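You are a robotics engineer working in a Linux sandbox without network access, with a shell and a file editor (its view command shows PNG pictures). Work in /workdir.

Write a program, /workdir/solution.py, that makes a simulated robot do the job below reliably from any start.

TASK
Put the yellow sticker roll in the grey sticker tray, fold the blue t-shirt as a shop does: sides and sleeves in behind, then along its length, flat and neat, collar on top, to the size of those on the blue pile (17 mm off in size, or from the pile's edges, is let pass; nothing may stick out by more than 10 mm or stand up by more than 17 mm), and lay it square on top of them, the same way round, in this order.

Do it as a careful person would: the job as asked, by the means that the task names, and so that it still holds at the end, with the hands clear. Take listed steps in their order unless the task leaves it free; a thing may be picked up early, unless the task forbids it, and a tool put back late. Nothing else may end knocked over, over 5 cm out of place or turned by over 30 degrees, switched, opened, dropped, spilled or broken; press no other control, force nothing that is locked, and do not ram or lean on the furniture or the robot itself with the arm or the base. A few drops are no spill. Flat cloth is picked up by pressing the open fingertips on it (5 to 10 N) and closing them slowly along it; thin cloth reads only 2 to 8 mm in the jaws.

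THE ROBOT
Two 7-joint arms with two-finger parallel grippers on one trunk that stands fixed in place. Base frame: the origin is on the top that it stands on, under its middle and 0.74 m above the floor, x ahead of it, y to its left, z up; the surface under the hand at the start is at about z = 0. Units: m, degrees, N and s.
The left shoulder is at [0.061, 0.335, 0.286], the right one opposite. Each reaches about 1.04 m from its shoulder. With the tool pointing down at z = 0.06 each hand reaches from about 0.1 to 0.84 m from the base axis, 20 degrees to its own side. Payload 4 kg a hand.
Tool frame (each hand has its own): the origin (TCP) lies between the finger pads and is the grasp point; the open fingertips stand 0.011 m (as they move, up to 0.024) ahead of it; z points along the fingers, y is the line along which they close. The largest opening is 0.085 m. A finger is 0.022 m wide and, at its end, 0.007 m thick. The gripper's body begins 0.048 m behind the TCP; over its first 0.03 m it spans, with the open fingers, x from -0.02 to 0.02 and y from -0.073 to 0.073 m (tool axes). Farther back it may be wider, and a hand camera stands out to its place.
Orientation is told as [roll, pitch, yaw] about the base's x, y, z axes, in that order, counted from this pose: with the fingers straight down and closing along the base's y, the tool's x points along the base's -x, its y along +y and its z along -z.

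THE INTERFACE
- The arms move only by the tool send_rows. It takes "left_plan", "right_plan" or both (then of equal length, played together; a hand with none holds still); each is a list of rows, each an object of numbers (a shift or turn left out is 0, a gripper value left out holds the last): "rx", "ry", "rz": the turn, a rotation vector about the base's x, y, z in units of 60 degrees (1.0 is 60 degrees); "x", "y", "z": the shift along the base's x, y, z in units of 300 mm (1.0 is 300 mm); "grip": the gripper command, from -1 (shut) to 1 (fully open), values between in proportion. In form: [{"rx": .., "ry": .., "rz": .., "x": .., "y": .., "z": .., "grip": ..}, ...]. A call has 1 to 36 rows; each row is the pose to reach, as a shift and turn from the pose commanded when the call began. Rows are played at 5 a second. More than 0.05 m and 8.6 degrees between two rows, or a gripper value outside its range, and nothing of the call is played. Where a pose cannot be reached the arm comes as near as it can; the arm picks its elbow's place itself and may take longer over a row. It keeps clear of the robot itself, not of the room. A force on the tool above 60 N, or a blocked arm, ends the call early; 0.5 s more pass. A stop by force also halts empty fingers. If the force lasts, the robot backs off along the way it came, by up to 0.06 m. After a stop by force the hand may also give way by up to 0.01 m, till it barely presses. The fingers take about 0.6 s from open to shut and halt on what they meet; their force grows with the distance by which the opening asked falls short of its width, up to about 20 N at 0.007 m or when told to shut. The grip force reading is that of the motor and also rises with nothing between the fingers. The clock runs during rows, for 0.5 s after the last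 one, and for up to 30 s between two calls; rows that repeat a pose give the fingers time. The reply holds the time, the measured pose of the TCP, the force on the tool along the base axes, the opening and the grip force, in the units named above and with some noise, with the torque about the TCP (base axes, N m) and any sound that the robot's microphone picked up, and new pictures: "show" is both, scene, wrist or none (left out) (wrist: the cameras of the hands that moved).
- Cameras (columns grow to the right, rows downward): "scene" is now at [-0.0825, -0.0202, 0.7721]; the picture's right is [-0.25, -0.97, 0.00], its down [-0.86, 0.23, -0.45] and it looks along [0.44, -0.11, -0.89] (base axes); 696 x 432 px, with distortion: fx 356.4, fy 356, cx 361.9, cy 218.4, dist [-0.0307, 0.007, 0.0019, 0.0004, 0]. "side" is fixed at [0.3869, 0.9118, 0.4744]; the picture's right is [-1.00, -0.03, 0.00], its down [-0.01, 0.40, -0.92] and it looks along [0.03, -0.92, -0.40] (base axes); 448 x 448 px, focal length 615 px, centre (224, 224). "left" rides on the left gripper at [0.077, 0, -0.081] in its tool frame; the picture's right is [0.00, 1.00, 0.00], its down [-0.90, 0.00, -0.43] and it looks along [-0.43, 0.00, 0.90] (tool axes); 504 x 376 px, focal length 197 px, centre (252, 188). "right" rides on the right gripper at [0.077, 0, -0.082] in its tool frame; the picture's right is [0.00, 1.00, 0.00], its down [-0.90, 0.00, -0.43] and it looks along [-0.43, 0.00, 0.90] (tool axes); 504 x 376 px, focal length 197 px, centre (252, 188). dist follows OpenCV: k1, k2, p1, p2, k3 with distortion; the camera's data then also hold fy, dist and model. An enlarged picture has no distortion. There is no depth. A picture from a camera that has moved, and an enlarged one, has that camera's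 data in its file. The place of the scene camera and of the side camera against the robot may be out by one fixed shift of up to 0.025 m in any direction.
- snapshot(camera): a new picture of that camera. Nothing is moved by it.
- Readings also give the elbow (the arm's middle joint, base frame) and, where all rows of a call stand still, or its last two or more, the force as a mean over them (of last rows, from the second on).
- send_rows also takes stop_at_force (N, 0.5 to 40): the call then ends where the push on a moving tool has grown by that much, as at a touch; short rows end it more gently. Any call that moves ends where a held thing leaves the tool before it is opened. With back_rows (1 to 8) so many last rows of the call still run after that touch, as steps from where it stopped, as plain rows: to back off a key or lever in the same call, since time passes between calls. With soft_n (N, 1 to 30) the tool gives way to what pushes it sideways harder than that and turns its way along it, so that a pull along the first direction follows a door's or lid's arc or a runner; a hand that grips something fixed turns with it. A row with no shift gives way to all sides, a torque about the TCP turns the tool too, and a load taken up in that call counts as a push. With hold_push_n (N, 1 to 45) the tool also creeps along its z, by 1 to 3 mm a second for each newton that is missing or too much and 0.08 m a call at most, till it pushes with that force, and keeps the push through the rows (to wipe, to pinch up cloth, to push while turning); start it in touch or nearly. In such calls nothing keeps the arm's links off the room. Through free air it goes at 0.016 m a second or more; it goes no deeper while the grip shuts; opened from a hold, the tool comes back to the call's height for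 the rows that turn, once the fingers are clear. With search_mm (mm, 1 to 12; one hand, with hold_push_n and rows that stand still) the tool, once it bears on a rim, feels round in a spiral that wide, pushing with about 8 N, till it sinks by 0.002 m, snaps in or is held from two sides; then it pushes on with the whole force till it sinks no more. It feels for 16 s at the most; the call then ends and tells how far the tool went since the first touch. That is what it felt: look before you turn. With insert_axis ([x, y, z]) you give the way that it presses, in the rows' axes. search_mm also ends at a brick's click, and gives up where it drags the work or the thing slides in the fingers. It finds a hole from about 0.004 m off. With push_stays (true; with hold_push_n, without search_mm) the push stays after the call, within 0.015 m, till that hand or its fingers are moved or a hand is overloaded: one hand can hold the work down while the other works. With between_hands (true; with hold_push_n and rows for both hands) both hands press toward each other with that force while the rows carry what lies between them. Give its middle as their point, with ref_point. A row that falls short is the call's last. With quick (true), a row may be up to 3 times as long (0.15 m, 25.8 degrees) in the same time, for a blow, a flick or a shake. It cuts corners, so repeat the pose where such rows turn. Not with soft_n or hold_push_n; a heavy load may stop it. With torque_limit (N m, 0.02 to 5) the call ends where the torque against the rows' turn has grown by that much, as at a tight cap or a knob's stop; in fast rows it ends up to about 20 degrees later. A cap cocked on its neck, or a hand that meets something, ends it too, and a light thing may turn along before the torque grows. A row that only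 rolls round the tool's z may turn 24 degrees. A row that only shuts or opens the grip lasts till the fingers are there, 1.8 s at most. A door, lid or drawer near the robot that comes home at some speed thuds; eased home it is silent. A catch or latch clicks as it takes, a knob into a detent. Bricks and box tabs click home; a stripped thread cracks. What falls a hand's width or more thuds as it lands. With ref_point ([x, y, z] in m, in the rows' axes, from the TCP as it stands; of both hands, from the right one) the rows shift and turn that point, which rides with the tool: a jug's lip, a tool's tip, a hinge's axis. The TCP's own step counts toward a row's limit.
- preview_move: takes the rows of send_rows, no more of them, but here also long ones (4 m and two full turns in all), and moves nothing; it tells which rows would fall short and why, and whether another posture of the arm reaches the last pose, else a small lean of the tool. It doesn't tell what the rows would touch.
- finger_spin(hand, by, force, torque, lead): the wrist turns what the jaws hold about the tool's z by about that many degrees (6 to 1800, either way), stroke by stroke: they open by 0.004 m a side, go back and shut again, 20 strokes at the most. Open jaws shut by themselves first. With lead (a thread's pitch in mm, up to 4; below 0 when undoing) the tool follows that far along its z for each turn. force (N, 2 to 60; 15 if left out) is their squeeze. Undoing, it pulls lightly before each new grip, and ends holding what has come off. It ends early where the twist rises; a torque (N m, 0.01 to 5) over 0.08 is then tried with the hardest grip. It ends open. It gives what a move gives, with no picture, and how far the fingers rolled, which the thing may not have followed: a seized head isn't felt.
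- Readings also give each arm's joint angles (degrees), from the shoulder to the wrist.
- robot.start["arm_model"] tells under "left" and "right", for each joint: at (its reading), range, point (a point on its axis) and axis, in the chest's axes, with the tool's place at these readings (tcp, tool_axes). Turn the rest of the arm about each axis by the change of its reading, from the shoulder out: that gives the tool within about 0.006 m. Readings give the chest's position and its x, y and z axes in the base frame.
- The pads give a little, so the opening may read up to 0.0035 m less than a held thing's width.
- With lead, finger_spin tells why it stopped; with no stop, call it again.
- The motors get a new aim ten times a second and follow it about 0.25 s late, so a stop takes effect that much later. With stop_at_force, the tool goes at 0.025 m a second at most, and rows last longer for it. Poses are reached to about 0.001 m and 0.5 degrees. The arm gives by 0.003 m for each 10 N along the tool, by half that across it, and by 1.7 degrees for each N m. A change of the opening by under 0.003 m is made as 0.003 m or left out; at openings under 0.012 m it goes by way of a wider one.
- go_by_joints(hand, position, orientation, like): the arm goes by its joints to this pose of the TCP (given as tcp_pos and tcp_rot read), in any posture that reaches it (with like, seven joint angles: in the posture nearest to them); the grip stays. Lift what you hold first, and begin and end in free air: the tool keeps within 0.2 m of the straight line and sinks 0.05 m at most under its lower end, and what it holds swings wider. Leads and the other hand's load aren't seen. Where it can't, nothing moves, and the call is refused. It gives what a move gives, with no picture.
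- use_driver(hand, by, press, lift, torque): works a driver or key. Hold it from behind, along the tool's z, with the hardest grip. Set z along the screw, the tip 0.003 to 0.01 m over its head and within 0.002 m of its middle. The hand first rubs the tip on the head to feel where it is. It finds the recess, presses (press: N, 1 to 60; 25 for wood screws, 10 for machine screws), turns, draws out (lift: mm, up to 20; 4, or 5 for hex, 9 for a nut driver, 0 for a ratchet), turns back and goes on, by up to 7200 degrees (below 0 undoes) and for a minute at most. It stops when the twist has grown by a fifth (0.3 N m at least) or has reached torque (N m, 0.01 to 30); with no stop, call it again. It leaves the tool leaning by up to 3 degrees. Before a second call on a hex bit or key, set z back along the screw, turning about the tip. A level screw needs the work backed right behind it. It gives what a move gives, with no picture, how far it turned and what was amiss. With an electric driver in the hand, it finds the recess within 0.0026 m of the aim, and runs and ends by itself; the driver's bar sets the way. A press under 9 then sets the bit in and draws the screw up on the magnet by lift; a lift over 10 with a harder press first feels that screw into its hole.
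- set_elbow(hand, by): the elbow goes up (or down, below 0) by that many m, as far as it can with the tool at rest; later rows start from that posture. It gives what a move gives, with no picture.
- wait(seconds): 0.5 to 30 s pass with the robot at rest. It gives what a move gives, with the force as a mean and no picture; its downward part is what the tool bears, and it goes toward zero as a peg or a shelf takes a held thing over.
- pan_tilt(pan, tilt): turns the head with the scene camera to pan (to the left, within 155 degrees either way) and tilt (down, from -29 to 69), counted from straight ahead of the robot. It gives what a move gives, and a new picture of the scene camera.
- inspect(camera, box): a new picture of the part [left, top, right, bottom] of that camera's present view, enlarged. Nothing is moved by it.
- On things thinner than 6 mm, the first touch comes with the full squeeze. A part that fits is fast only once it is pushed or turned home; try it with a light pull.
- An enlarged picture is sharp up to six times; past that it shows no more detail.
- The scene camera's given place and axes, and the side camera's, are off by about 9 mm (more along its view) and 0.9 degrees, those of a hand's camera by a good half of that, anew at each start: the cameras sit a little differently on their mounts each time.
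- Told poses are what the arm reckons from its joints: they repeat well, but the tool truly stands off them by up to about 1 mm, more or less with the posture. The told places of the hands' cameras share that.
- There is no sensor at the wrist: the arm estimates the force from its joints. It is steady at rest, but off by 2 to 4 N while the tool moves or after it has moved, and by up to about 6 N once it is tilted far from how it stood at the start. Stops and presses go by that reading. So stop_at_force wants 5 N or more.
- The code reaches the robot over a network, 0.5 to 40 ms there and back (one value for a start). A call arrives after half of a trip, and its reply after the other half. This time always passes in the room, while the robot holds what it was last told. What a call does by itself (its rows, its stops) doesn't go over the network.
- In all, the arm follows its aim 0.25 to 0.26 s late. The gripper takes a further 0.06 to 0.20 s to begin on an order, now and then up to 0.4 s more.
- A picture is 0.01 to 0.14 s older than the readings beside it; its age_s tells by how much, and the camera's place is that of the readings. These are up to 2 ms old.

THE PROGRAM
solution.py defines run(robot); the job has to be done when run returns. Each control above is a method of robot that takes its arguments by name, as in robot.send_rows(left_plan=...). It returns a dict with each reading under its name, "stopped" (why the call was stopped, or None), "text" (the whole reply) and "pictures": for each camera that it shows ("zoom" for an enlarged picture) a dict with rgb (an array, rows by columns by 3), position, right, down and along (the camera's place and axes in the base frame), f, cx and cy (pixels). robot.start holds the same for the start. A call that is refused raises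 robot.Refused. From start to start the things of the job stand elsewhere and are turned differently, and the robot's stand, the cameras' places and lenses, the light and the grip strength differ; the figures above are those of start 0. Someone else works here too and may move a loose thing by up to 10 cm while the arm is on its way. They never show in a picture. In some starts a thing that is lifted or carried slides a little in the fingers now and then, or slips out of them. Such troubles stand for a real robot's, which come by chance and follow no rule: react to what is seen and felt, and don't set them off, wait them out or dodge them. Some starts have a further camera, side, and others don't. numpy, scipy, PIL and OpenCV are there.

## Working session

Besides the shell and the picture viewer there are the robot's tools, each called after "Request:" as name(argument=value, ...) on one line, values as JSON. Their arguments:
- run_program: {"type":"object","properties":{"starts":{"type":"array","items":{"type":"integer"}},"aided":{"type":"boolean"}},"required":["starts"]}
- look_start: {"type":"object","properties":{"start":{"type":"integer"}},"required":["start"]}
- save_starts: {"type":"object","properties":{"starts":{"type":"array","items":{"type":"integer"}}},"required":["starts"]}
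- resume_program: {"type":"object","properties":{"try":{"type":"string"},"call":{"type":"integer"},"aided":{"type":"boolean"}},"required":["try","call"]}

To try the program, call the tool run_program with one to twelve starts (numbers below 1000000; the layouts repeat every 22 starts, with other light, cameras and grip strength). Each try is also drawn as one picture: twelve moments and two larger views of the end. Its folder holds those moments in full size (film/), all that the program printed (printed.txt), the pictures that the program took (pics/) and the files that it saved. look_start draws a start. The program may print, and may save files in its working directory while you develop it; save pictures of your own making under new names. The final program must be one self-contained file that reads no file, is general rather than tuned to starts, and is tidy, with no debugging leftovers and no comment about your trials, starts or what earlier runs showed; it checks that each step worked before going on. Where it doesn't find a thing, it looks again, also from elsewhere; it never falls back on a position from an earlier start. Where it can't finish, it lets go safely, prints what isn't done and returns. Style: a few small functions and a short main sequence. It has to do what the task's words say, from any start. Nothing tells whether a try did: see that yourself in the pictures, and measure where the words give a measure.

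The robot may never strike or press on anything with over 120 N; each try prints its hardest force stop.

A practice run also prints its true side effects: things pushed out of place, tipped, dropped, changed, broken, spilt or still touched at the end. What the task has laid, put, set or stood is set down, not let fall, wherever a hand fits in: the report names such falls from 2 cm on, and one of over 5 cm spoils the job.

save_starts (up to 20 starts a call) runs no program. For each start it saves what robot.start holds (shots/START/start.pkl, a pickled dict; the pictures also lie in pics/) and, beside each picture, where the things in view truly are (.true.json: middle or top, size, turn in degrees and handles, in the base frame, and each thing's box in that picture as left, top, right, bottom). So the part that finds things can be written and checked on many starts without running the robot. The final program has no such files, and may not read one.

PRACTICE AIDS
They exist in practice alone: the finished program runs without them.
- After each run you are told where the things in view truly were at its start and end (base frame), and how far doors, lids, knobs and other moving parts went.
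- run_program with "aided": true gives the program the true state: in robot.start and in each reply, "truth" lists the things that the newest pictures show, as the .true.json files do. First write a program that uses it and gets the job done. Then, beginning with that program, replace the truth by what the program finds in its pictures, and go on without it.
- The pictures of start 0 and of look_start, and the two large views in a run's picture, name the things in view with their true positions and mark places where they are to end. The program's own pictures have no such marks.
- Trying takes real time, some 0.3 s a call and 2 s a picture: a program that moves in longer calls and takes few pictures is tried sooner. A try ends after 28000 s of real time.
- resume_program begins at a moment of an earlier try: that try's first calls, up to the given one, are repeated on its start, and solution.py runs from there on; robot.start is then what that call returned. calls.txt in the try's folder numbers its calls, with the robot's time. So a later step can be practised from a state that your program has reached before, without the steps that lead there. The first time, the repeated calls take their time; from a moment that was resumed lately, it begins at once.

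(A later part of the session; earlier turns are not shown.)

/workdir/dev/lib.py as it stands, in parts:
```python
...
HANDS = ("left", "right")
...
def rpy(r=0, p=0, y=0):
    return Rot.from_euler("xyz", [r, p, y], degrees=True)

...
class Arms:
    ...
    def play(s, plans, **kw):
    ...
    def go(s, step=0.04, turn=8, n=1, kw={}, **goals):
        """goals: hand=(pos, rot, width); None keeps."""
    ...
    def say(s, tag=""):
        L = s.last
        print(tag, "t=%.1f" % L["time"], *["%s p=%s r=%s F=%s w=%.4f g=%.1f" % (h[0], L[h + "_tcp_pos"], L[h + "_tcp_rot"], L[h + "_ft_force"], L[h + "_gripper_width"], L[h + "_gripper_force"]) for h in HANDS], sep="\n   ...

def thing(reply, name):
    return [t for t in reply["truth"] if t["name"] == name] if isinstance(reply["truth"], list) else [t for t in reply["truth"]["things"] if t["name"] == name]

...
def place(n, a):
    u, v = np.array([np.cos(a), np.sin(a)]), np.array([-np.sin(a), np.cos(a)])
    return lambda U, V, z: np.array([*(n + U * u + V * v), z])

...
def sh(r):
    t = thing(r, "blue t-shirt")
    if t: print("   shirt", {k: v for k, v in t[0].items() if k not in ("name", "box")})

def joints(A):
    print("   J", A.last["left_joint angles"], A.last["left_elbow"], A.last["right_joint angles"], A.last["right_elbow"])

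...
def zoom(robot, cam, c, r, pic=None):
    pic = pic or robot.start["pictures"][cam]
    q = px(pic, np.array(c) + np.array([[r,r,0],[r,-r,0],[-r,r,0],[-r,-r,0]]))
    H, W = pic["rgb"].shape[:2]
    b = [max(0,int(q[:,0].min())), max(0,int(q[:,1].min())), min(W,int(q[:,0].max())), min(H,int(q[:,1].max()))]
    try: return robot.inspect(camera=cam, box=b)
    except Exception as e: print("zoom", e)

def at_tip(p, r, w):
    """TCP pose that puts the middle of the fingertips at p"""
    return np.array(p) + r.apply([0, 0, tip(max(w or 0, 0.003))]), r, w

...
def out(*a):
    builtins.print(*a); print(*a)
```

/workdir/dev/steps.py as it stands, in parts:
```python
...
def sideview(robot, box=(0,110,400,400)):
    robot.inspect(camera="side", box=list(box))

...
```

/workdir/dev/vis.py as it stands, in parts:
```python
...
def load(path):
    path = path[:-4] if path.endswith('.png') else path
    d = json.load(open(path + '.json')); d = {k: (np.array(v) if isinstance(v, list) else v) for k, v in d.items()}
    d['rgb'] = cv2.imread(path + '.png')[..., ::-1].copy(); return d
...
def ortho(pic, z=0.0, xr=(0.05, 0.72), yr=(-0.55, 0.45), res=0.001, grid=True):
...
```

```bash
cd /workdir; cat dev/vis.py dev/mont.py dev/mk.sh; cat runs/008_start3/log.txt | cut -c1-260 | head -80
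```

```text
import json, numpy as np, cv2
def load(path):
    path = path[:-4] if path.endswith('.png') else path
    d = json.load(open(path + '.json')); d = {k: (np.array(v) if isinstance(v, list) else v) for k, v in d.items()}
    d['rgb'] = cv2.imread(path + '.png')[..., ::-1].copy(); return d
def project(pic, P):
    d = np.asarray(P, float) - pic['position']
    z = d @ pic['along']; x, y = d @ pic['right'] / z, d @ pic['down'] / z
    if pic.get('dist') is not None:
        k1, k2, p1, p2, k3 = pic['dist']; r = x * x + y * y; s = 1 + r * (k1 + r * (k2 + r * k3))
        x, y = x * s + 2 * p1 * x * y + p2 * (r + 2 * x * x), y * s + p1 * (r + 2 * y * y) + 2 * p2 * x * y
    return np.stack([pic['f'] * x + pic['cx'], pic.get('fy', pic['f']) * y + pic['cy']], -1)
def ortho(pic, z=0.0, xr=(0.05, 0.72), yr=(-0.55, 0.45), res=0.001, grid=True):
    xs = np.arange(xr[1], xr[0], -res); ys = np.arange(yr[1], yr[0], -res)
    X, Y = np.meshgrid(xs, ys, indexing='ij')
    uv = project(pic, np.stack([X, Y, np.full_like(X, z)], -1)).astype(np.float32) - 0.5
    im = cv2.remap(pic['rgb'], uv[..., 0], uv[..., 1], cv2.INTER_CUBIC)[..., ::-1].copy()
    if grid:
        for x in np.arange(np.ceil(xr[0] / .05) * .05, xr[1], .05):
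            for y in np.arange(np.ceil(yr[0] / .05) * .05, yr[1], .05):
                c = (int(round((yr[1] - y) / res)), int(round((xr[1] - x) / res))); cv2.drawMarker(im, c, (0, 255, 255), 0, 5)
            cv2.putText(im, '%.2f' % x, (0, int((xr[1] - x) / res) + 4), 0, 0.35, (0, 255, 255))
        for y in np.arange(np.ceil(yr[0] / .05) * .05, yr[1], .05):
            cv2.putText(im, '%.2f' % y, (int((yr[1] - y) / res) - 14, 10), 0, 0.35, (0, 255, 255))
    return im
#!/usr/bin/env python3
import sys,cv2,numpy as np,os
# mont.py out cols height files...
out,cols,H=sys.argv[1],int(sys.argv[2]),int(sys.argv[3])
ims=[]
for f in sys.argv[4:]:
    im=cv2.imread(f); im=cv2.resize(im,(int(im.shape[1]*H/im.shape[0]),H),interpolation=cv2.INTER_CUBIC if H>im.shape[0] else cv2.INTER_AREA)
    cv2.putText(im,os.path.basename(f)[:-4],(4,14),0,0.5,(0,255,255),1); ims.append(im)
rows=[np.hstack(ims[i:i+cols]) for i in range(0,len(ims),cols)]
W=max(r.shape[1] for r in rows)
cv2.imwrite('/workdir/pics/'+out+'.png',np.vstack([np.pad(r,((0,0),(0,W-r.shape[1]),(0,0))) for r in rows]))
#!/bin/bash
cd /workdir/dev; cat "$@" > /workdir/solution.py; python3 -m py_compile /workdir/solution.py && echo ok; date
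variant ('left', 'right') 0.15 0.04
roll | t=20.8 | l p=[0.5368, 0.2185, 0.0674] r=[-0.1, -25.1, 167.0] F=[1.9, -1.1, -1.7] w=0.0506 g=19.9 | r p=[0.4499, -0.22, 0.2697] r=[0.1, 0.1, -179.9] F=[2.4, 0.8, -0.5] w=0.0851 g=0.1
   J [9.9, 57.6, -7.0, 64.4, 5.2, 83.4, -3.6] [0.411, 0.275, 0.5121] [12.6, 15.5, -3.9, 95.5, 1.3, 69.0, -16.8] [0.1701, -0.3109, 0.6909]
put | t=24.9 | l p=[0.2256, 0.25, 0.0321] r=[0.0, -25.3, 154.2] F=[1.6, 0.3, 6.0] w=0.0499 g=19.7 | r p=[0.4499, -0.2201, 0.2698] r=[0.1, 0.1, -179.9] F=[2.3, 0.8, -0.5] w=0.0851 g=0.1
   J [17.9, 38.1, -10.3, 131.2, 9.4, 36.9, -10.5] [0.3079, 0.2561, 0.6179] [12.6, 15.4, -3.9, 95.5, 1.3, 69.0, -16.8] [0.17, -0.3109, 0.692]
above | t=30.7 | l p=[0.2729, 0.0761, 0.0742] r=[0.2, -0.2, 177.3] F=[0.7, -0.7, -1.1] w=0.0259 g=0.0 | r p=[0.561, -0.0307, 0.0736] r=[-0.1, 0.0, 177.3] F=[0.5, 1.1, 0.0] w=0.0304 g=0.0
   J [45.3, 26.6, -5.5, 126.2, 4.8, 27.4, -51.8] [0.1961, 0.1999, 0.662] [29.1, 49.9, -3.0, 73.7, 2.6, 56.3, -35.2] [0.3438, -0.1781, 0.5569]
press | t=33.1 | l p=[0.2728, 0.0752, 0.0258] r=[0.3, -0.1, 177.3] F=[-0.7, -0.3, 3.4] w=0.0259 g=0.1 | r p=[0.5614, -0.0306, 0.0256] r=[-0.1, 0.1, 177.2] F=[1.2, 0.3, 3.3] w=0.0307 g=0.8
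pinch | t=35.0 | l p=[0.272, 0.0643, 0.0262] r=[-0.1, -0.1, 177.7] F=[0.3, -0.3, 3.8] w=0.0026 g=2.9 | r p=[0.5614, -0.0429, 0.0264] r=[-0.3, 0.1, 177.1] F=[-0.3, 1.6, 2.9] w=0.0038 g=20.5
pinch 0.0026 0.0038
laid | t=37.5 | l p=[0.2586, -0.2154, 0.0384] r=[-10.1, -0.1, 177.6] F=[0.4, -0.4, 0.5] w=0.0026 g=2.7 | r p=[0.5559, -0.137, 0.0379] r=[-14.9, -0.1, 177.5] F=[-0.2, -0.7, 0.3] w=0.0035 g=19.6
   J [71.4, 58.9, -0.7, 61.6, 4.3, 69.0, -71.3] [0.18, -0.01, 0.503] [3.4, 47.5, -15.4, 93.3, -5.1, 36.3, -12.0] [0.369, -0.317, 0.5711]
free | t=40.4 | l p=[0.2582, -0.2213, 0.0778] r=[-10.0, -0.1, 177.6] F=[-0.1, -1.5, -1.8] w=0.0182 g=0.0 | r p=[0.5555, -0.1474, 0.0759] r=[-14.9, -0.1, 177.4] F=[0.3, 1.4, 0.2] w=0.0176 g=0.0
   shirt {'centre': [0.364, -0.201, 0.004], 'corners': [[0.238, -0.418, 0.002], [0.589, -0.347, 0.002], [0.6, -0.092, 0.008], [0.177, -0.07, 0.003]], 'top_z': 0.022, 'own_corners': [[0.591, -0.151, 0.017], [0.589, -0.347, 0.002], [0.238, -0.418, 0.002], [0.25,
dragpress | t=43.5 | l p=[0.257, -0.1054, 0.0286] r=[0.2, -0.2, 177.4] F=[-0.4, -1.3, 4.7] w=0.0182 g=0.1 | r p=[0.4967, -0.126, 0.0284] r=[-0.2, 0.0, 177.1] F=[-0.2, 0.5, 5.4] w=0.0208 g=0.0
dragged | t=45.4 | l p=[0.2653, 0.0136, 0.0288] r=[0.4, 0.0, -179.9] F=[0.2, -3.0, 3.9] w=0.0182 g=0.2 | r p=[0.5054, 0.0041, 0.0284] r=[0.0, 0.1, 179.7] F=[0.1, 0.1, 2.6] w=0.0208 g=0.3
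   shirt {'centre': [0.377, -0.077, 0.004], 'corners': [[0.183, 0.044, 0.003], [0.263, -0.301, 0.002], [0.609, -0.214, 0.002], [0.606, 0.045, 0.008]], 'top_z': 0.022, 'own_corners': [[0.6, -0.015, 0.017], [0.609, -0.214, 0.002], [0.263, -0.301, 0.002], [0.265,
  STOP None 0.0335 ['left hand out of reach, approached as far as the arm can: row 8 (row 8: the arm would meet the other arm; short by 0.033 m and 0.0 degrees)', "left joints allow a turn about the tool's z of: [280.0, -90.0]", "right joints allow a turn abou
above | t=48.9 | l p=[0.2763, -0.2616, 0.0753] r=[0.0, -0.3, -179.8] F=[0.9, -1.3, -0.9] w=0.0243 g=0.1 | r p=[0.571, -0.203, 0.0734] r=[-0.2, -0.1, 179.8] F=[0.4, 1.8, -0.6] w=0.0304 g=0.0
   J [52.5, 63.3, -44.8, 59.0, 41.2, 71.8, -92.1] [0.293, 0.038, 0.479] [11.4, 43.9, -4.0, 87.5, 3.4, 48.9, -16.7] [0.347, -0.2781, 0.5899]
press | t=51.0 | l p=[0.2785, -0.296, 0.0263] r=[0.0, 0.1, 179.8] F=[0.1, -1.4, 3.1] w=0.0243 g=0.1 | r p=[0.5715, -0.2027, 0.0255] r=[0.0, 0.2, -179.7] F=[0.4, 0.5, 4.4] w=0.0307 g=0.2
pinch | t=52.8 | l p=[0.2788, -0.2852, 0.0264] r=[0.2, 0.3, 179.8] F=[-0.3, -2.2, 1.8] w=0.0026 g=3.6 | r p=[0.5715, -0.1903, 0.0262] r=[0.2, -0.2, -179.7] F=[-0.5, -1.3, 6.2] w=0.0045 g=7.0
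pinch 0.0026 0.0045
  STOP None 0.2289 ['left hand out of reach, approached as far as the arm can: row 2 (row 2: the arm would meet the other arm; short by 0.011 m and 0.0 degrees)', "left joints allow a turn about the tool's z of: [280.0, -70.0]", "right joints allow a turn abou
laid | t=55.7 | l p=[0.2785, -0.2345, 0.0772] r=[0.2, 0.4, 179.9] F=[0.2, -1.7, 0.4] w=0.0026 g=3.8 | r p=[0.5712, -0.1688, 0.0471] r=[5.1, -0.1, -179.7] F=[-1.2, -0.8, 1.5] w=0.0045 g=6.2
   J [41.7, 81.1, -90.8, 66.5, 82.5, 94.2, -108.4] [0.3771, 0.063, 0.3568] [16.6, 48.3, -6.1, 84.2, 12.2, 50.1, -28.5] [0.3619, -0.2462, 0.5661]
  STOP None 0.0254 ['left hand out of reach, approached as far as the arm can: row 2 (row 2: the arm would meet the other arm; short by 0.006 m and 0.0 degrees)', "left joints allow a turn about the tool's z of: [280.0, -60.0]", "right joints allow a turn abou
free | t=56.8 | l p=[0.2782, -0.2351, 0.0918] r=[0.1, -0.1, 179.9] F=[0.7, 1.0, -1.2] w=0.0182 g=0.1 | r p=[0.5709, -0.1669, 0.0673] r=[5.1, 0.0, -179.7] F=[0.9, 0.6, -0.2] w=0.0182 g=0.1
   shirt {'centre': [0.379, -0.08, 0.004], 'corners': [[0.184, 0.039, 0.003], [0.272, -0.296, 0.011], [0.608, -0.2, 0.015], [0.609, 0.041, 0.008]], 'top_z': 0.021, 'own_corners': [[0.602, -0.019, 0.017], [0.607, -0.192, 0.006], [0.272, -0.296, 0.011], [0.267, 
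turned | t=60.4 | l p=[0.5496, 0.0436, 0.1224] r=[0.0, -3.8, -89.7] F=[0.4, -2.1, -1.0] w=0.0323 g=0.2 | r p=[0.5505, -0.1436, 0.1229] r=[0.0, -4.2, 89.9] F=[-0.4, -0.5, -0.2] w=0.0346 g=0.1
   J [-3.2, 76.1, -92.7, 76.3, 76.0, 92.1, -164.5] [0.466, 0.3649, 0.393] [25.6, 38.6, 12.0, 87.6, -14.3, 54.0, -98.0] [0.3, -0.2211, 0.614]
press | t=62.3 | l p=[0.5974, 0.0134, 0.0274] r=[0.0, -3.8, -89.7] F=[0.8, 0.0, 4.9] w=0.0326 g=0.3 | r p=[0.5973, -0.1139, 0.0268] r=[0.0, -4.2, 89.9] F=[0.8, 0.5, 1.2] w=0.0346 g=0.2
pinch | t=64.3 | l p=[0.5841, 0.0139, 0.0286] r=[0.0, -3.9, -89.6] F=[2.7, -1.1, 3.5] w=0.0048 g=3.4 | r p=[0.5838, -0.1133, 0.0277] r=[0.1, -4.2, 89.9] F=[1.0, -1.1, 2.6] w=0.0035 g=19.7
pinch [0.0048, 0.0035]
   shirt {'centre': [0.392, -0.08, 0.033], 'corners': [[0.211, 0.041, 0.004], [0.29, -0.295, 0.011], [0.543, -0.194, 0.085], [0.563, 0.035, 0.159]], 'top_z': 0.167, 'own_corners': [[0.544, -0.018, 0.167], [0.577, -0.136, 0.093], [0.29, -0.295, 0.011], [0.292, 
mid | t=68.1 | l p=[0.4051, 0.0137, 0.1683] r=[0.5, -3.7, -90.2] F=[0.7, -1.1, -1.0] w=0.0048 g=4.0 | r p=[0.4059, -0.1141, 0.1682] r=[0.0, -4.1, 89.9] F=[2.0, 0.8, 0.4] w=0.0035 g=19.8
laid | t=70.7 | l p=[0.2422, 0.0134, 0.0483] r=[-0.1, -3.7, -89.7] F=[-0.1, -2.6, 0.2] w=0.0048 g=3.6 | r p=[0.2418, -0.1136, 0.0479] r=[0.0, -4.1, 89.9] F=[0.6, 0.6, 1.1] w=0.0035 g=19.7
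   J [41.9, 34.0, -22.2, 123.8, 27.0, 23.3, -175.3] [0.2379, 0.1791, 0.6364] [48.6, 26.7, 2.7, 139.2, -20.4, 11.8, -116.4] [0.189, -0.192, 0.6619]
free | t=72.2 | l p=[0.2422, 0.0197, 0.1279] r=[0.0, -3.8, -89.7] F=[0.3, -0.9, -1.2] w=0.0240 g=0.1 | r p=[0.2416, -0.1197, 0.1285] r=[0.0, -4.3, 89.8] F=[1.1, 0.0, 0.1] w=0.0243 g=0.0
 | t=74.3 | l p=[0.4, 0.1501, 0.1999] r=[-0.3, 0.2, -90.0] F=[0.7, -1.2, -0.2] w=0.0240 g=0.0 | r p=[0.4202, -0.2705, 0.2205] r=[0.0, -0.2, 149.9] F=[-0.5, -0.2, 0.1] w=0.0243 g=0.1
   J [13.1, 18.9, -18.9, 106.3, 7.2, 56.3, -125.1] [0.1919, 0.305, 0.6852] [2.4, 13.8, -8.2, 107.9, 2.2, 58.5, -41.6] [0.1599, -0.331, 0.6948]
   shirt {'centre': [0.315, -0.08, 0.008], 'corners': [[0.208, 0.044, 0.011], [0.29, -0.296, 0.011], [0.384, -0.255, 0.006], [0.411, 0.043, 0.02]], 'top_z': 0.038, 'own_corners': [[0.209, -0.008, 0.007], [0.304, -0.12, 0.013], [0.29, -0.296, 0.011], [0.286, -0
press | t=79.2 | l p=[0.3995, -0.0529, 0.0239] r=[-6.1, 0.2, -89.9] F=[-0.4, -0.1, 2.4] w=0.0506 g=0.3 | r p=[0.4202, -0.2701, 0.2203] r=[0.0, -0.1, 149.8] F=[-1.0, 0.6, 0.0] w=0.0243 g=0.1
   J [36.5, 50.7, -15.9, 86.9, 10.6, 48.2, -144.7] [0.3241, 0.1409, 0.5541] [2.5, 13.8, -8.2, 108.0, 2.3, 58.4, -41.9] [0.1599, -0.331, 0.6948]
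grasp | t=81.4 | l p=[0.3852, -0.0524, 0.0263] r=[-16.4, 0.2, -90.1] F=[1.7, 0.3, 2.3] w=0.0083 g=7.6 | r p=[0.4202, -0.2701, 0.2203] r=[0.0, -0.1, 149.8] F=[-1.1, 0.6, -0.1] w=0.0243 g=0.1
grasp 0.0083
turned | t=90.5 | l p=[0.3616, 0.1999, 0.2854] r=[0.2, 0.2, 95.1] F=[-0.1, -1.3, -1.0] w=0.0067 g=3.7 | r p=[0.4202, -0.2701, 0.2202] r=[0.0, -0.1, 149.8] F=[-1.0, 0.7, 0.1] w=0.0243 g=0.2
   J [-22.2, 9.1, -51.3, 104.5, 7.2, 70.0, 53.8] [0.114, 0.3602, 0.7018] [2.5, 13.8, -8.2, 108.0, 2.2, 58.4, -41.9] [0.1599, -0.331, 0.6948]
laid | t=95.5 | l p=[0.6025, 0.2204, 0.0795] r=[27.0, 0.2, 95.1] F=[1.2, -1.3, 0.3] w=0.0067 g=3.7 | r p=[0.4202, -0.2701, 0.2203] r=[0.0, -0.1, 149.8] F=[-1.1, 0.7, -0.2] w=0.0243 g=0.1
   J [-1.2, 71.1, -34.3, 38.7, 21.7, 100.8, 65.1] [0.457, 0.3448, 0.4261] [2.5, 13.8, -8.2, 108.0, 2.2, 58.4, -41.9] [0.1599, -0.331, 0.6948]
   shirt {'centre': [0.494, 0.207, 0.061], 'corners': [[0.404, 0.303, 0.046], [0.414, 0.107, 0.047], [0.611, 0.148, 0.051], [0.474, 0.337, 0.051]], 'top_z': 0.092, 'own_corners': [[0.434, 0.181, 0.048], [0.408, 0.299, 0.036], [0.365, 0.191, 0.048], [0.436, 0.2
388.43853521347046
```

View /workdir/start0/pics/000_scene.png

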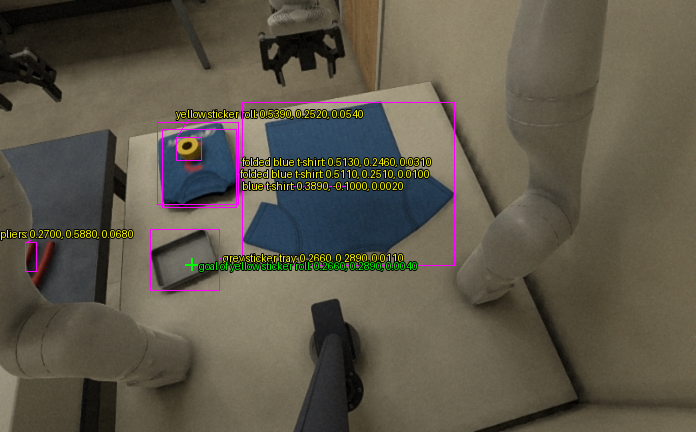

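```bash
cd /workdir; ls runs/008_start0 runs/008_start0/pics; cat runs/008_start0/calls.txt | cut -c1-160; cat runs/008_start0/printed.txt; cat shots/0/pics/000_scene.true.json
```

```text
runs/008_start0:
calls.txt
film
film.png
log.txt
pics
printed.txt
solution.py

runs/008_start0/pics:
000_left.json
000_left.png
000_right.json
000_right.png
000_scene.json
000_scene.png
000_side.json
000_side.png
021_left.json
021_left.png
021_right.json
021_right.png
021_scene.json
021_scene.png
027_left.json
027_left.png
027_right.json
027_right.png
027_scene.json
027_scene.png
035_left.json
035_left.png
035_right.json
035_right.png
035_scene.json
035_scene.png
041_zoom.json
041_zoom.png
043_zoom.json
043_zoom.png
046_zoom.json
046_zoom.png
048_left.json
048_left.png
048_right.json
048_right.png
048_scene.json
048_scene.png
049_zoom.json
049_zoom.png
055_zoom.json
055_zoom.png
057_zoom.json
057_zoom.png
058_scene.json
058_scene.png
059_zoom.json
059_zoom.png
062_zoom.json
062_zoom.png
065_zoom.json
065_zoom.png
068_zoom.json
068_zoom.png
070_zoom.json
070_zoom.png
072_left.json
072_left.png
072_scene.json
072_scene.png
073_zoom.json
073_zoom.png
074_zoom.json
074_zoom.png
1 7.6 s go_by_joints
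2 16.2 s go_by_joints
3 18.2 s send_rows
4 19.2 s send_rows
5 20.7 s send_rows
6 21.6 s send_rows
7 23.7 s send_rows
8 24.8 s send_rows
9 25.8 s send_rows
10 26.9 s send_rows
11 29.6 s send_rows
12 30.5 s send_rows
13 31.2 s send_rows
14 33.1 s send_rows
15 35.8 s send_rows
16 37.1 s send_rows
17 38.8 s send_rows
18 39.6 s send_rows
19 41.0 s send_rows
20 42.3 s send_rows
21 43.3 s send_rows
22 45.8 s send_rows
23 47.6 s send_rows
24 48.4 s send_rows
25 50.2 s send_rows
26 54.3 s send_rows
27 55.9 s send_rows
28 59.3 s send_rows
29 60.5 s send_rows
30 61.2 s send_rows
31 63.2 s send_rows
32 63.3 s inspect
33 65.8 s send_rows
34 65.8 s inspect
35 68.5 s send_rows
36 68.5 s inspect
37 70.1 s send_rows
38 72.4 s send_rows
39 72.4 s inspect
40 74.3 s send_rows
41 75.2 s send_rows
42 76.0 s send_rows
43 77.7 s send_rows
44 77.7 s inspect
45 79.5 s send_rows
46 79.5 s inspect
47 81.4 s send_rows
48 81.5 s inspect
49 86.8 s send_rows
50 86.8 s inspect
51 87.8 s send_rows
52 89.8 s send_rows
53 89.8 s inspect
54 92.0 s send_rows
55 92.0 s inspect
56 93.3 s send_rows
57 93.3 s inspect
58 94.7 s send_rows
59 96.4 s send_rows
60 96.4 s inspect
61 96.5 s inspect
variant ('left', 'right') 0 0.04
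pinch 0.0021 0.004
pinch 0.0023 0.004
pinch [0.0053, 0.0032]
grasp 0.0067
400.951452255249
{"time_s": 0.0, "things": [{"name": "yellow sticker roll", "centre": [0.539, 0.252, 0.054], "size": [0.052, 0.052, 0.024], "yaw": 94.0, "tilt": 0, "foot_top_z": [0.042, 0.066], "box": [176, 137, 201, 160]}, {"name": "day tray", "top": [0.266, 0.289, 0.004], "size": [0.124, 0.094], "yaw": 103.0}, {"name": "blue t-shirt", "centre": [0.389, -0.1, 0.002], "corners": [[0.274, 0.152, 0.003], [0.274, -0.352, 0.003], [0.62, -0.266, 0.002], [0.62, 0.067, 0.002]], "top_z": 0.008, "own_corners": [[0.62, 0.067, 0.002], [0.62, -0.266, 0.002], [0.274, -0.352, 0.003], [0.274, 0.152, 0.003]], "lies_open": 1.0, "neck": [0.186, -0.1, 0.002], "box": [242, 102, 454, 265]}, {"name": "folded blue t-shirt", "centre": [0.513, 0.246, 0.031], "size": [0.189, 0.229, 0.021], "yaw": 95.0, "tilt": 0, "foot_top_z": [0.021, 0.042], "box": [157, 122, 238, 204]}, {"name": "folded blue t-shirt", "centre": [0.511, 0.251, 0.01], "size": [0.189, 0.229, 0.021], "yaw": 93.0, "tilt": 0, "foot_top_z": [-0.002, 0.022], "box": [162, 129, 236, 207]}, {"name": "pliers", "centre": [0.27, 0.588, 0.068], "size": [0.173, 0.04, 0.016], "yaw": 170.0, "tilt": 1, "foot_top_z": [0.058, 0.077], "handles": [[0.309, 0.573, 0.067]], "box": [25, 242, 36, 271]}, {"name": "grey sticker tray", "centre": [0.266, 0.289, 0.011], "size": [0.13, 0.1, 0.022], "yaw": 103.0, "tilt": 0, "foot_top_z": [0.0, 0.022], "box": [150, 229, 219, 290]}]}
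```

```bash
cd /workdir; python3 dev/mont.py m 3 380 runs/008_start0/pics/{035_scene,043_zoom,046_zoom,049_zoom,057_zoom,074_zoom}.png
```

```text
(no output)
```

View /workdir/pics/m.png

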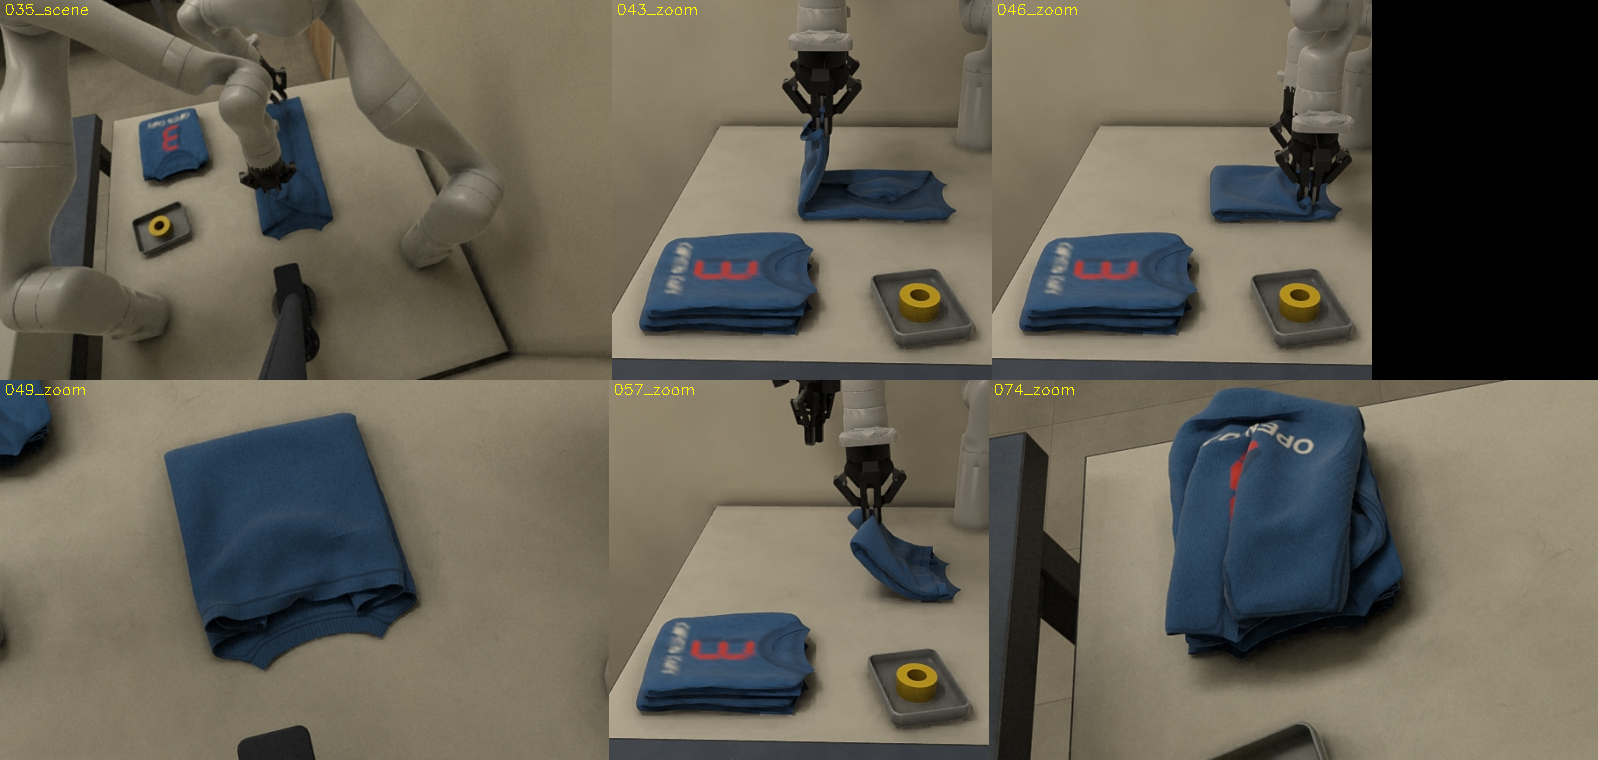

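```bash
cd /workdir; cat > dev/steps2.py <<'EOF'
S = {"left": 1, "right": -1}
def spin(A, h, c0, c1, y0, y1, z=0.006, w=0.08):
    pose = lambda t, dz: at_tip([*(np.array(c0) + (np.array(c1)-np.array(c0))*t), dz], rpy(0,0,y0+(y1-y0)*t), w)
    A.go(**{h: pose(0,0.08)}); A.go(**{h: pose(0,0.025)}); A.go(n=2, **{h: pose(0,z)}); A.say("spinpress"); joints(A)
    A.play({h: [pose(t,z) for t in np.linspace(0,1,23)[1:]]}); A.say("spun"); joints(A)
    A.go(n=2, **{h: pose(1,0.07)})

def edge_grasp(A, c, a, vv=0.065, m=0.03, w=0.042, lean=(4,4), z=0.003, th=0.006):
    """c: middle of the edge; a: direction (rad) from the edge into the cloth"""
    P = place(np.array(c), a); yaw = np.degrees(a); lean = dict(zip(HANDS, lean))
    R = lambda h, t: rpy(0,0,yaw)*rpy(0,-t,0)*rpy(-S[h]*lean[h],0,0)*rpy(0,0,-90*S[h])
    def pose(h, ww, dz):
        t = np.degrees(np.arcsin(th/(max(ww,0.018)+0.007)))
        return at_tip(P(m - max(ww,0.014)/2, S[h]*vv, dz), R(h,t), ww)
    A.go(**{h: at_tip(P(0.01,S[h]*(vv+0.02),0.10), R(h,5), w) for h in HANDS})
    A.go(**{h: pose(h,w,0.022) for h in HANDS}); A.go(n=2, **{h: pose(h,w,z) for h in HANDS}); A.say("press"); joints(A)
    A.play({h: [pose(h,ww,z) for ww in [*np.linspace(w,0.02,5)[1:], 0]] for h in HANDS}); A.say("grasp")
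    out("grasp", [A.last[h+"_gripper_width"] for h in HANDS])
EOF
cat > dev/e7.py <<'EOF'
def run(robot):
    A = Arms(robot); T0=time.time()
    pc, pyaw = np.array([0.513,0.246]), 5.0
    n = np.array(thing(A.last,"blue t-shirt")[0]["neck"][:2]); sh(A.last)
    c0 = n + [0.10, 0]; c1 = np.array([0.48,-0.06])
    spin(A, "left", c0, c1, -55, -235)
    A.go(left=([0.42,0.2,0.2], rpy(0,0,-150)), kw=dict(show="scene")); sh(A.last)
    zoom(robot,"scene",[*c1,0],0.17,A.last["pictures"]["scene"])
    n = np.array(thing(A.last,"blue t-shirt")[0]["neck"][:2])
    e = n - [0.213,0]; vv = 0.065; m = 0.03
    edge_grasp(A, e, 0.0, vv=vv, m=m); sideview(robot)
    R = lambda h, yaw, t, lean: rpy(0,0,yaw)*rpy(0,t,0)*rpy(-S[h]*lean,0,0)*rpy(0,0,-90*S[h])
    P = place(e, 0.0); Lh = 0.229 - m + 0.012
    path = {h: [at_tip(P(m + 0.12*(1-np.cos(f)), S[h]*vv, 0.003+(Lh+0.07)*np.sin(f)), R(h,0,-14*np.cos(f),4), None) for f in np.linspace(0,np.pi/2,13)[1:]] for h in HANDS}
    A.play(path, show="scene"); A.say("hang"); joints(A); sideview(robot)
    Q = place(pc - 0.1145*np.array([np.cos(np.radians(pyaw)), np.sin(np.radians(pyaw))]), np.radians(pyaw))
    LE = {"left":4, "right":20}
    A.go(step=0.025, **{h: at_tip(Q(-0.03,S[h]*vv,Lh+0.06), R(h,pyaw,0,LE[h]), None) for h in HANDS}); A.say("over"); joints(A); sideview(robot)
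    A.go(n=2, **{h: at_tip(Q(-0.03,S[h]*vv,Lh+0.028), R(h,pyaw,0,LE[h]), None) for h in HANDS})
    path = {h: [] for h in HANDS}
    for t in np.linspace(0,1,16)[1:]:
        f = np.pi/2*t
        for h in HANDS: path[h].append(at_tip(Q(-0.03 + (Lh+0.03)*np.sin(f)**1.15, S[h]*vv, 0.06 + (Lh+0.028-0.06)*abs(np.cos(f))**1.15), R(h,pyaw,0,LE[h]), None))
    A.play({h: p[:7] for h, p in path.items()}); sideview(robot)
    A.play({h: p[7:] for h, p in path.items()}); A.say("laid"); joints(A); sideview(robot,(0,200,260,420))
    A.go(n=2, **{h: (None,None,0.035) for h in HANDS}); sideview(robot,(0,200,260,420))
    A.go(step=0.02, **{h: (A.pos[h]+A.rot[h].apply([0,0,0.07]),) for h in HANDS})
    A.go(left=([0.45,0.42,0.25],), right=([0.5,-0.1,0.25],), kw=dict(show="scene")); sh(A.last); sideview(robot,(0,230,260,420))
    zoom(robot,"scene",[*pc,0.05],0.16,A.last["pictures"]["scene"])
    out(time.time()-T0)
EOF
dev/mk.sh lib.py steps.py steps2.py e7.py
```

```text
ok
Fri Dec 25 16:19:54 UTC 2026
```

Request:
resume_program(try="runs/008_start0", call=38, aided=true)

```text
start 0: the program ran to its end; ended at 108 s after 27 calls; force stops 0; side effects: none; picture: runs/009_start0/film.png
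truly, at the start (base frame, m): yellow sticker roll middle [0.539, 0.252, 0.054], turned 94.0 degrees; day tray top [0.266, 0.289, 0.004], turned 103.0 degrees; blue t-shirt middle [0.389, -0.1, 0.002], its own corners (two of the hem, then the upper outer ends) [[0.62, 0.067, 0.002], [0.62, -0.266, 0.002], [0.274, -0.352, 0.003], [0.274, 0.152, 0.003]], the middle of its top edge [0.186, -0.1, 0.002], 100% lying open; folded blue t-shirt middle [0.513, 0.246, 0.031], turned 95.0 degrees; folded blue t-shirt middle [0.511, 0.251, 0.01], turned 93.0 degrees; pliers middle [0.27, 0.588, 0.068], turned 170.0 degrees; grey sticker tray middle [0.266, 0.289, 0.011], turned 103.0 degrees
truly, at the end (base frame, m): yellow sticker roll middle [0.266, 0.289, 0.016], turned 92.0 degrees; day tray top [0.266, 0.289, 0.004], turned 103.0 degrees; blue t-shirt middle [0.549, 0.238, 0.056], its own corners (two of the hem, then the upper outer ends) [[0.486, 0.135, 0.037], [0.475, 0.301, 0.048], [0.52, 0.213, 0.052], [0.492, 0.257, 0.053]], the middle of its top edge [0.416, 0.251, 0.043], 30% lying open; folded blue t-shirt middle [0.513, 0.246, 0.031], turned 95.0 degrees; folded blue t-shirt middle [0.511, 0.251, 0.01], turned 93.0 degrees; pliers middle [0.27, 0.588, 0.068], turned 170.0 degrees; grey sticker tray middle [0.266, 0.289, 0.011], turned 103.0 degrees; steel parts dish middle [0.29, 0.74, 0.081], turned 90.0 degrees
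grasp [0.0084, 0.008]
212.04198718070984
```

```bash
cd /workdir; cut -c1-330 runs/009_start0/log.txt; ls runs/009_start0/pics/*zoom.png; python3 dev/mont.py m 4 330 runs/009_start0/pics/*zoom.png
```

```text
   shirt {'centre': [0.289, -0.048, 0.011], 'corners': [[0.176, 0.039, 0.005], [0.182, -0.145, 0.004], [0.388, -0.139, 0.005], [0.383, 0.05, 0.015]], 'top_z': 0.04, 'own_corners': [[0.189, -0.007, 0.007], [0.184, -0.091, 0.008], [0.253, -0.01, 0.012], [0.263, -0.097, 0.009]], 'lies_open': 0.29, 'neck': [0.173, -0.053, 0.002]}
spinpress | t=76.3 | l p=[0.2733, -0.0543, 0.0202] r=[0.2, -0.2, -54.7] F=[0.5, 1.6, 5.3] w=0.0813 g=1.8 | r p=[0.42, -0.2704, 0.2203] r=[0.6, -0.1, 149.7] F=[-1.9, -1.4, 0.2] w=0.0244 g=0.1
   J [77.4, 43.2, 24.5, 108.7, -29.9, 34.3, -159.1] [0.1289, 0.0479, 0.5908] [5.0, 13.9, -5.5, 107.8, 2.0, 58.8, -41.8] [0.161, -0.3271, 0.6941]
spun | t=81.2 | l p=[0.4802, -0.062, 0.0204] r=[0.2, 0.2, 125.2] F=[-0.7, -0.4, 4.8] w=0.0813 g=1.4 | r p=[0.42, -0.2704, 0.2203] r=[0.6, -0.1, 149.7] F=[-1.9, -1.3, 0.2] w=0.0244 g=0.2
   J [30.8, 56.0, -23.2, 77.3, 24.4, 51.4, -5.2] [0.362, 0.157, 0.523] [5.0, 13.9, -5.5, 107.8, 2.0, 58.8, -41.8] [0.161, -0.3271, 0.6941]
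   shirt {'centre': [0.463, -0.067, 0.011], 'corners': [[0.359, 0.018, 0.005], [0.374, -0.171, 0.013], [0.581, -0.145, 0.005], [0.564, 0.036, 0.006]], 'top_z': 0.035, 'own_corners': [[0.563, -0.099, 0.006], [0.565, -0.019, 0.007], [0.5, -0.102, 0.014], [0.486, -0.017, 0.008]], 'lies_open': 0.29, 'neck': [0.58, -0.054, 0.002]}
press | t=89.7 | l p=[0.3734, 0.0117, 0.0269] r=[7.1, -4.0, -90.4] F=[0.2, 0.9, 5.3] w=0.0424 g=0.3 | r p=[0.3737, -0.1203, 0.0265] r=[-7.5, -3.9, 90.5] F=[-1.7, -0.5, 6.9] w=0.0437 g=0.8
   J [51.2, 38.7, 6.0, 114.7, -4.0, 19.0, -132.8] [0.229, 0.128, 0.6139] [36.7, 34.5, 3.1, 128.2, -5.5, 9.1, -118.6] [0.2542, -0.1918, 0.6329]
grasp | t=91.2 | l p=[0.3848, 0.0111, 0.0295] r=[14.1, -4.3, -90.9] F=[0.5, -1.0, 6.0] w=0.0084 g=13.7 | r p=[0.3842, -0.1199, 0.0299] r=[-14.5, -3.7, 91.3] F=[-1.1, -0.5, 8.6] w=0.0080 g=10.6
grasp [0.0084, 0.008]
hang | t=94.2 | l p=[0.517, 0.0126, 0.308] r=[0.1, -4.0, -90.0] F=[-0.3, -0.5, -1.3] w=0.0076 g=12.5 | r p=[0.5167, -0.1204, 0.308] r=[-0.5, -3.9, 90.2] F=[-0.2, -1.9, 1.5] w=0.0071 g=10.6
   J [39.4, 33.2, 13.1, 61.1, -10.7, 84.5, -117.7] [0.2431, 0.1869, 0.6369] [31.4, 25.6, 14.8, 73.9, -10.1, 79.8, -106.3] [0.219, -0.239, 0.665]
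over | t=97.6 | l p=[0.3625, 0.299, 0.2949] r=[-0.1, -3.8, -85.0] F=[0.4, -0.6, -0.2] w=0.0076 g=11.9 | r p=[0.3748, 0.1608, 0.2927] r=[-0.3, -19.8, 95.2] F=[-1.0, -0.6, 1.4] w=0.0071 g=9.9
   J [23.2, 0.0, 21.6, 109.1, -4.1, 70.6, -95.2] [0.0642, 0.334, 0.7069] [53.5, 27.9, 5.8, 75.6, -18.8, 63.6, -127.1] [0.1821, -0.174, 0.657]
laid | t=102.6 | l p=[0.6031, 0.3205, 0.0845] r=[0.0, -3.9, -84.7] F=[-0.2, -0.1, 2.3] w=0.0076 g=12.4 | r p=[0.6152, 0.1812, 0.0833] r=[-0.2, -19.9, 95.2] F=[0.2, -0.7, 2.5] w=0.0076 g=10.0
   J [9.4, 45.0, 18.7, 84.3, -21.1, 54.1, -78.5] [0.3559, 0.287, 0.5821] [37.0, 67.4, 5.1, 36.1, -23.6, 67.7, -113.0] [0.373, -0.1001, 0.4471]
   shirt {'centre': [0.549, 0.238, 0.056], 'corners': [[0.416, 0.159, 0.048], [0.626, 0.144, 0.074], [0.621, 0.324, 0.062], [0.433, 0.341, 0.045]], 'top_z': 0.093, 'own_corners': [[0.486, 0.135, 0.037], [0.475, 0.301, 0.048], [0.52, 0.213, 0.052], [0.492, 0.257, 0.053]], 'lies_open': 0.3, 'neck': [0.416, 0.251, 0.043]}
212.04198718070984
runs/009_start0/pics/057_zoom.png
runs/009_start0/pics/063_zoom.png
runs/009_start0/pics/065_zoom.png
runs/009_start0/pics/067_zoom.png
runs/009_start0/pics/071_zoom.png
runs/009_start0/pics/073_zoom.png
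runs/009_start0/pics/075_zoom.png
runs/009_start0/pics/078_zoom.png
runs/009_start0/pics/079_zoom.png
```

View /workdir/pics/m.png

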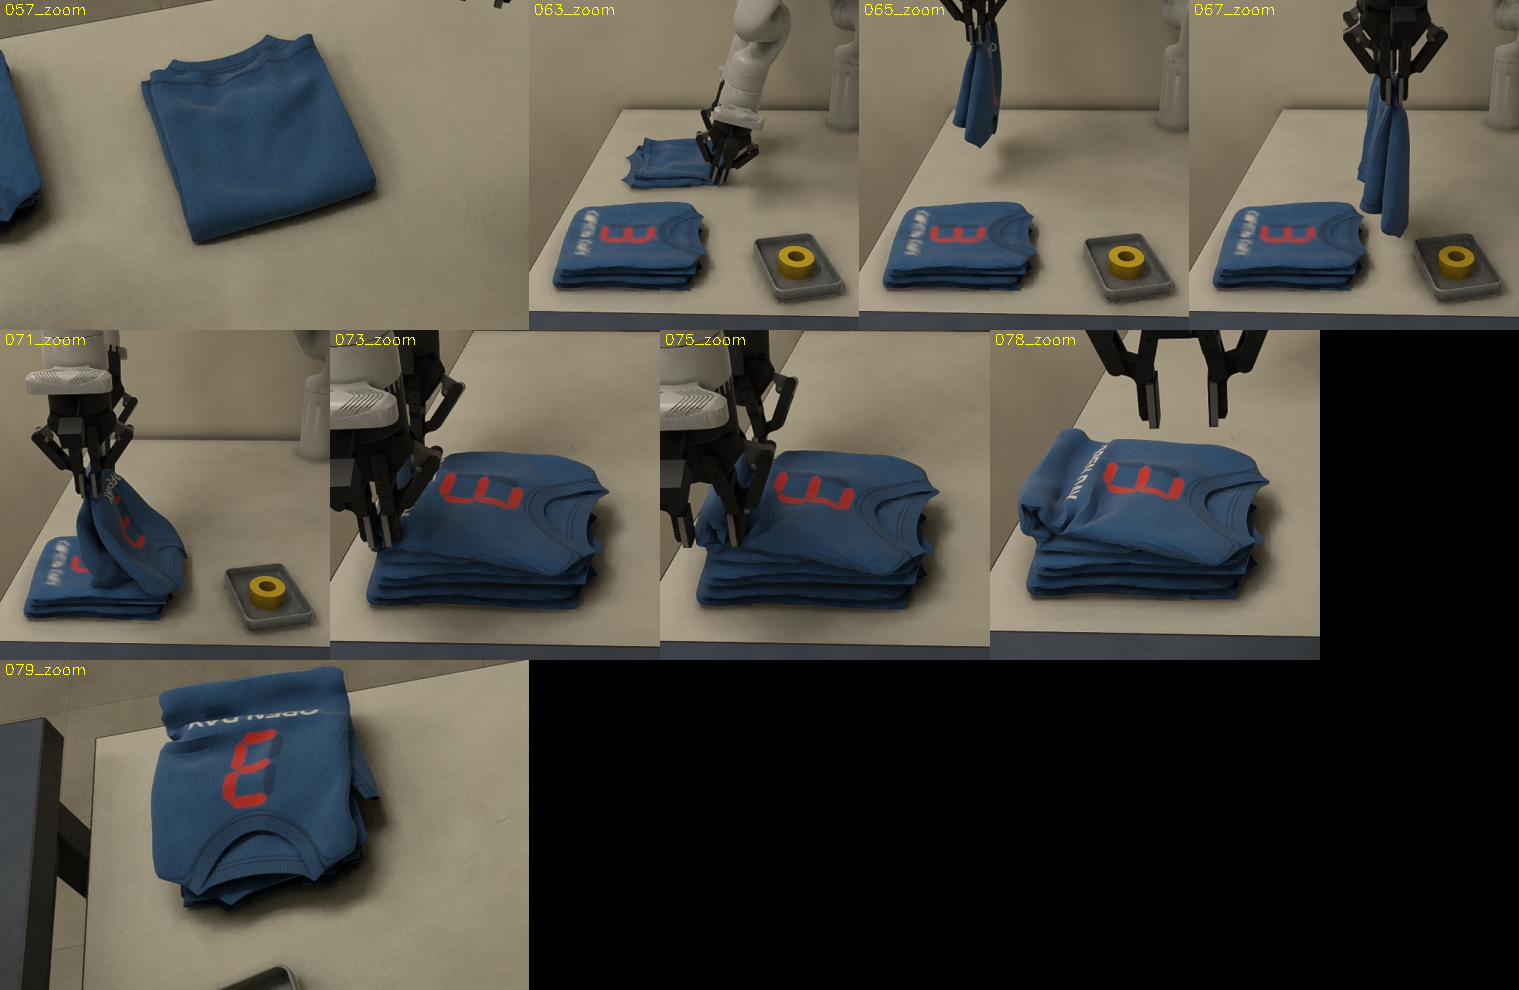

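```bash
cd /workdir; python3 - <<'EOF'
import sys; sys.path.insert(0,'dev')
from vis import *
p=load('shots/0/pics/000_scene'); 
a=ortho(p,0.002,(0.12,0.66),(-0.40,0.20),0.0008)
p=load('runs/008_start0/pics/035_scene'); 
b=ortho(p,0.004,(0.12,0.66),(-0.20,0.12),0.0008)
p=load('runs/008_start0/pics/000_right'); 
c=ortho(p,0.002,(0.12,0.66),(-0.40,0.20),0.0008)
cv2.imwrite('pics/m.png',np.hstack([a,c]))
EOF
```

```text
(no output)
```

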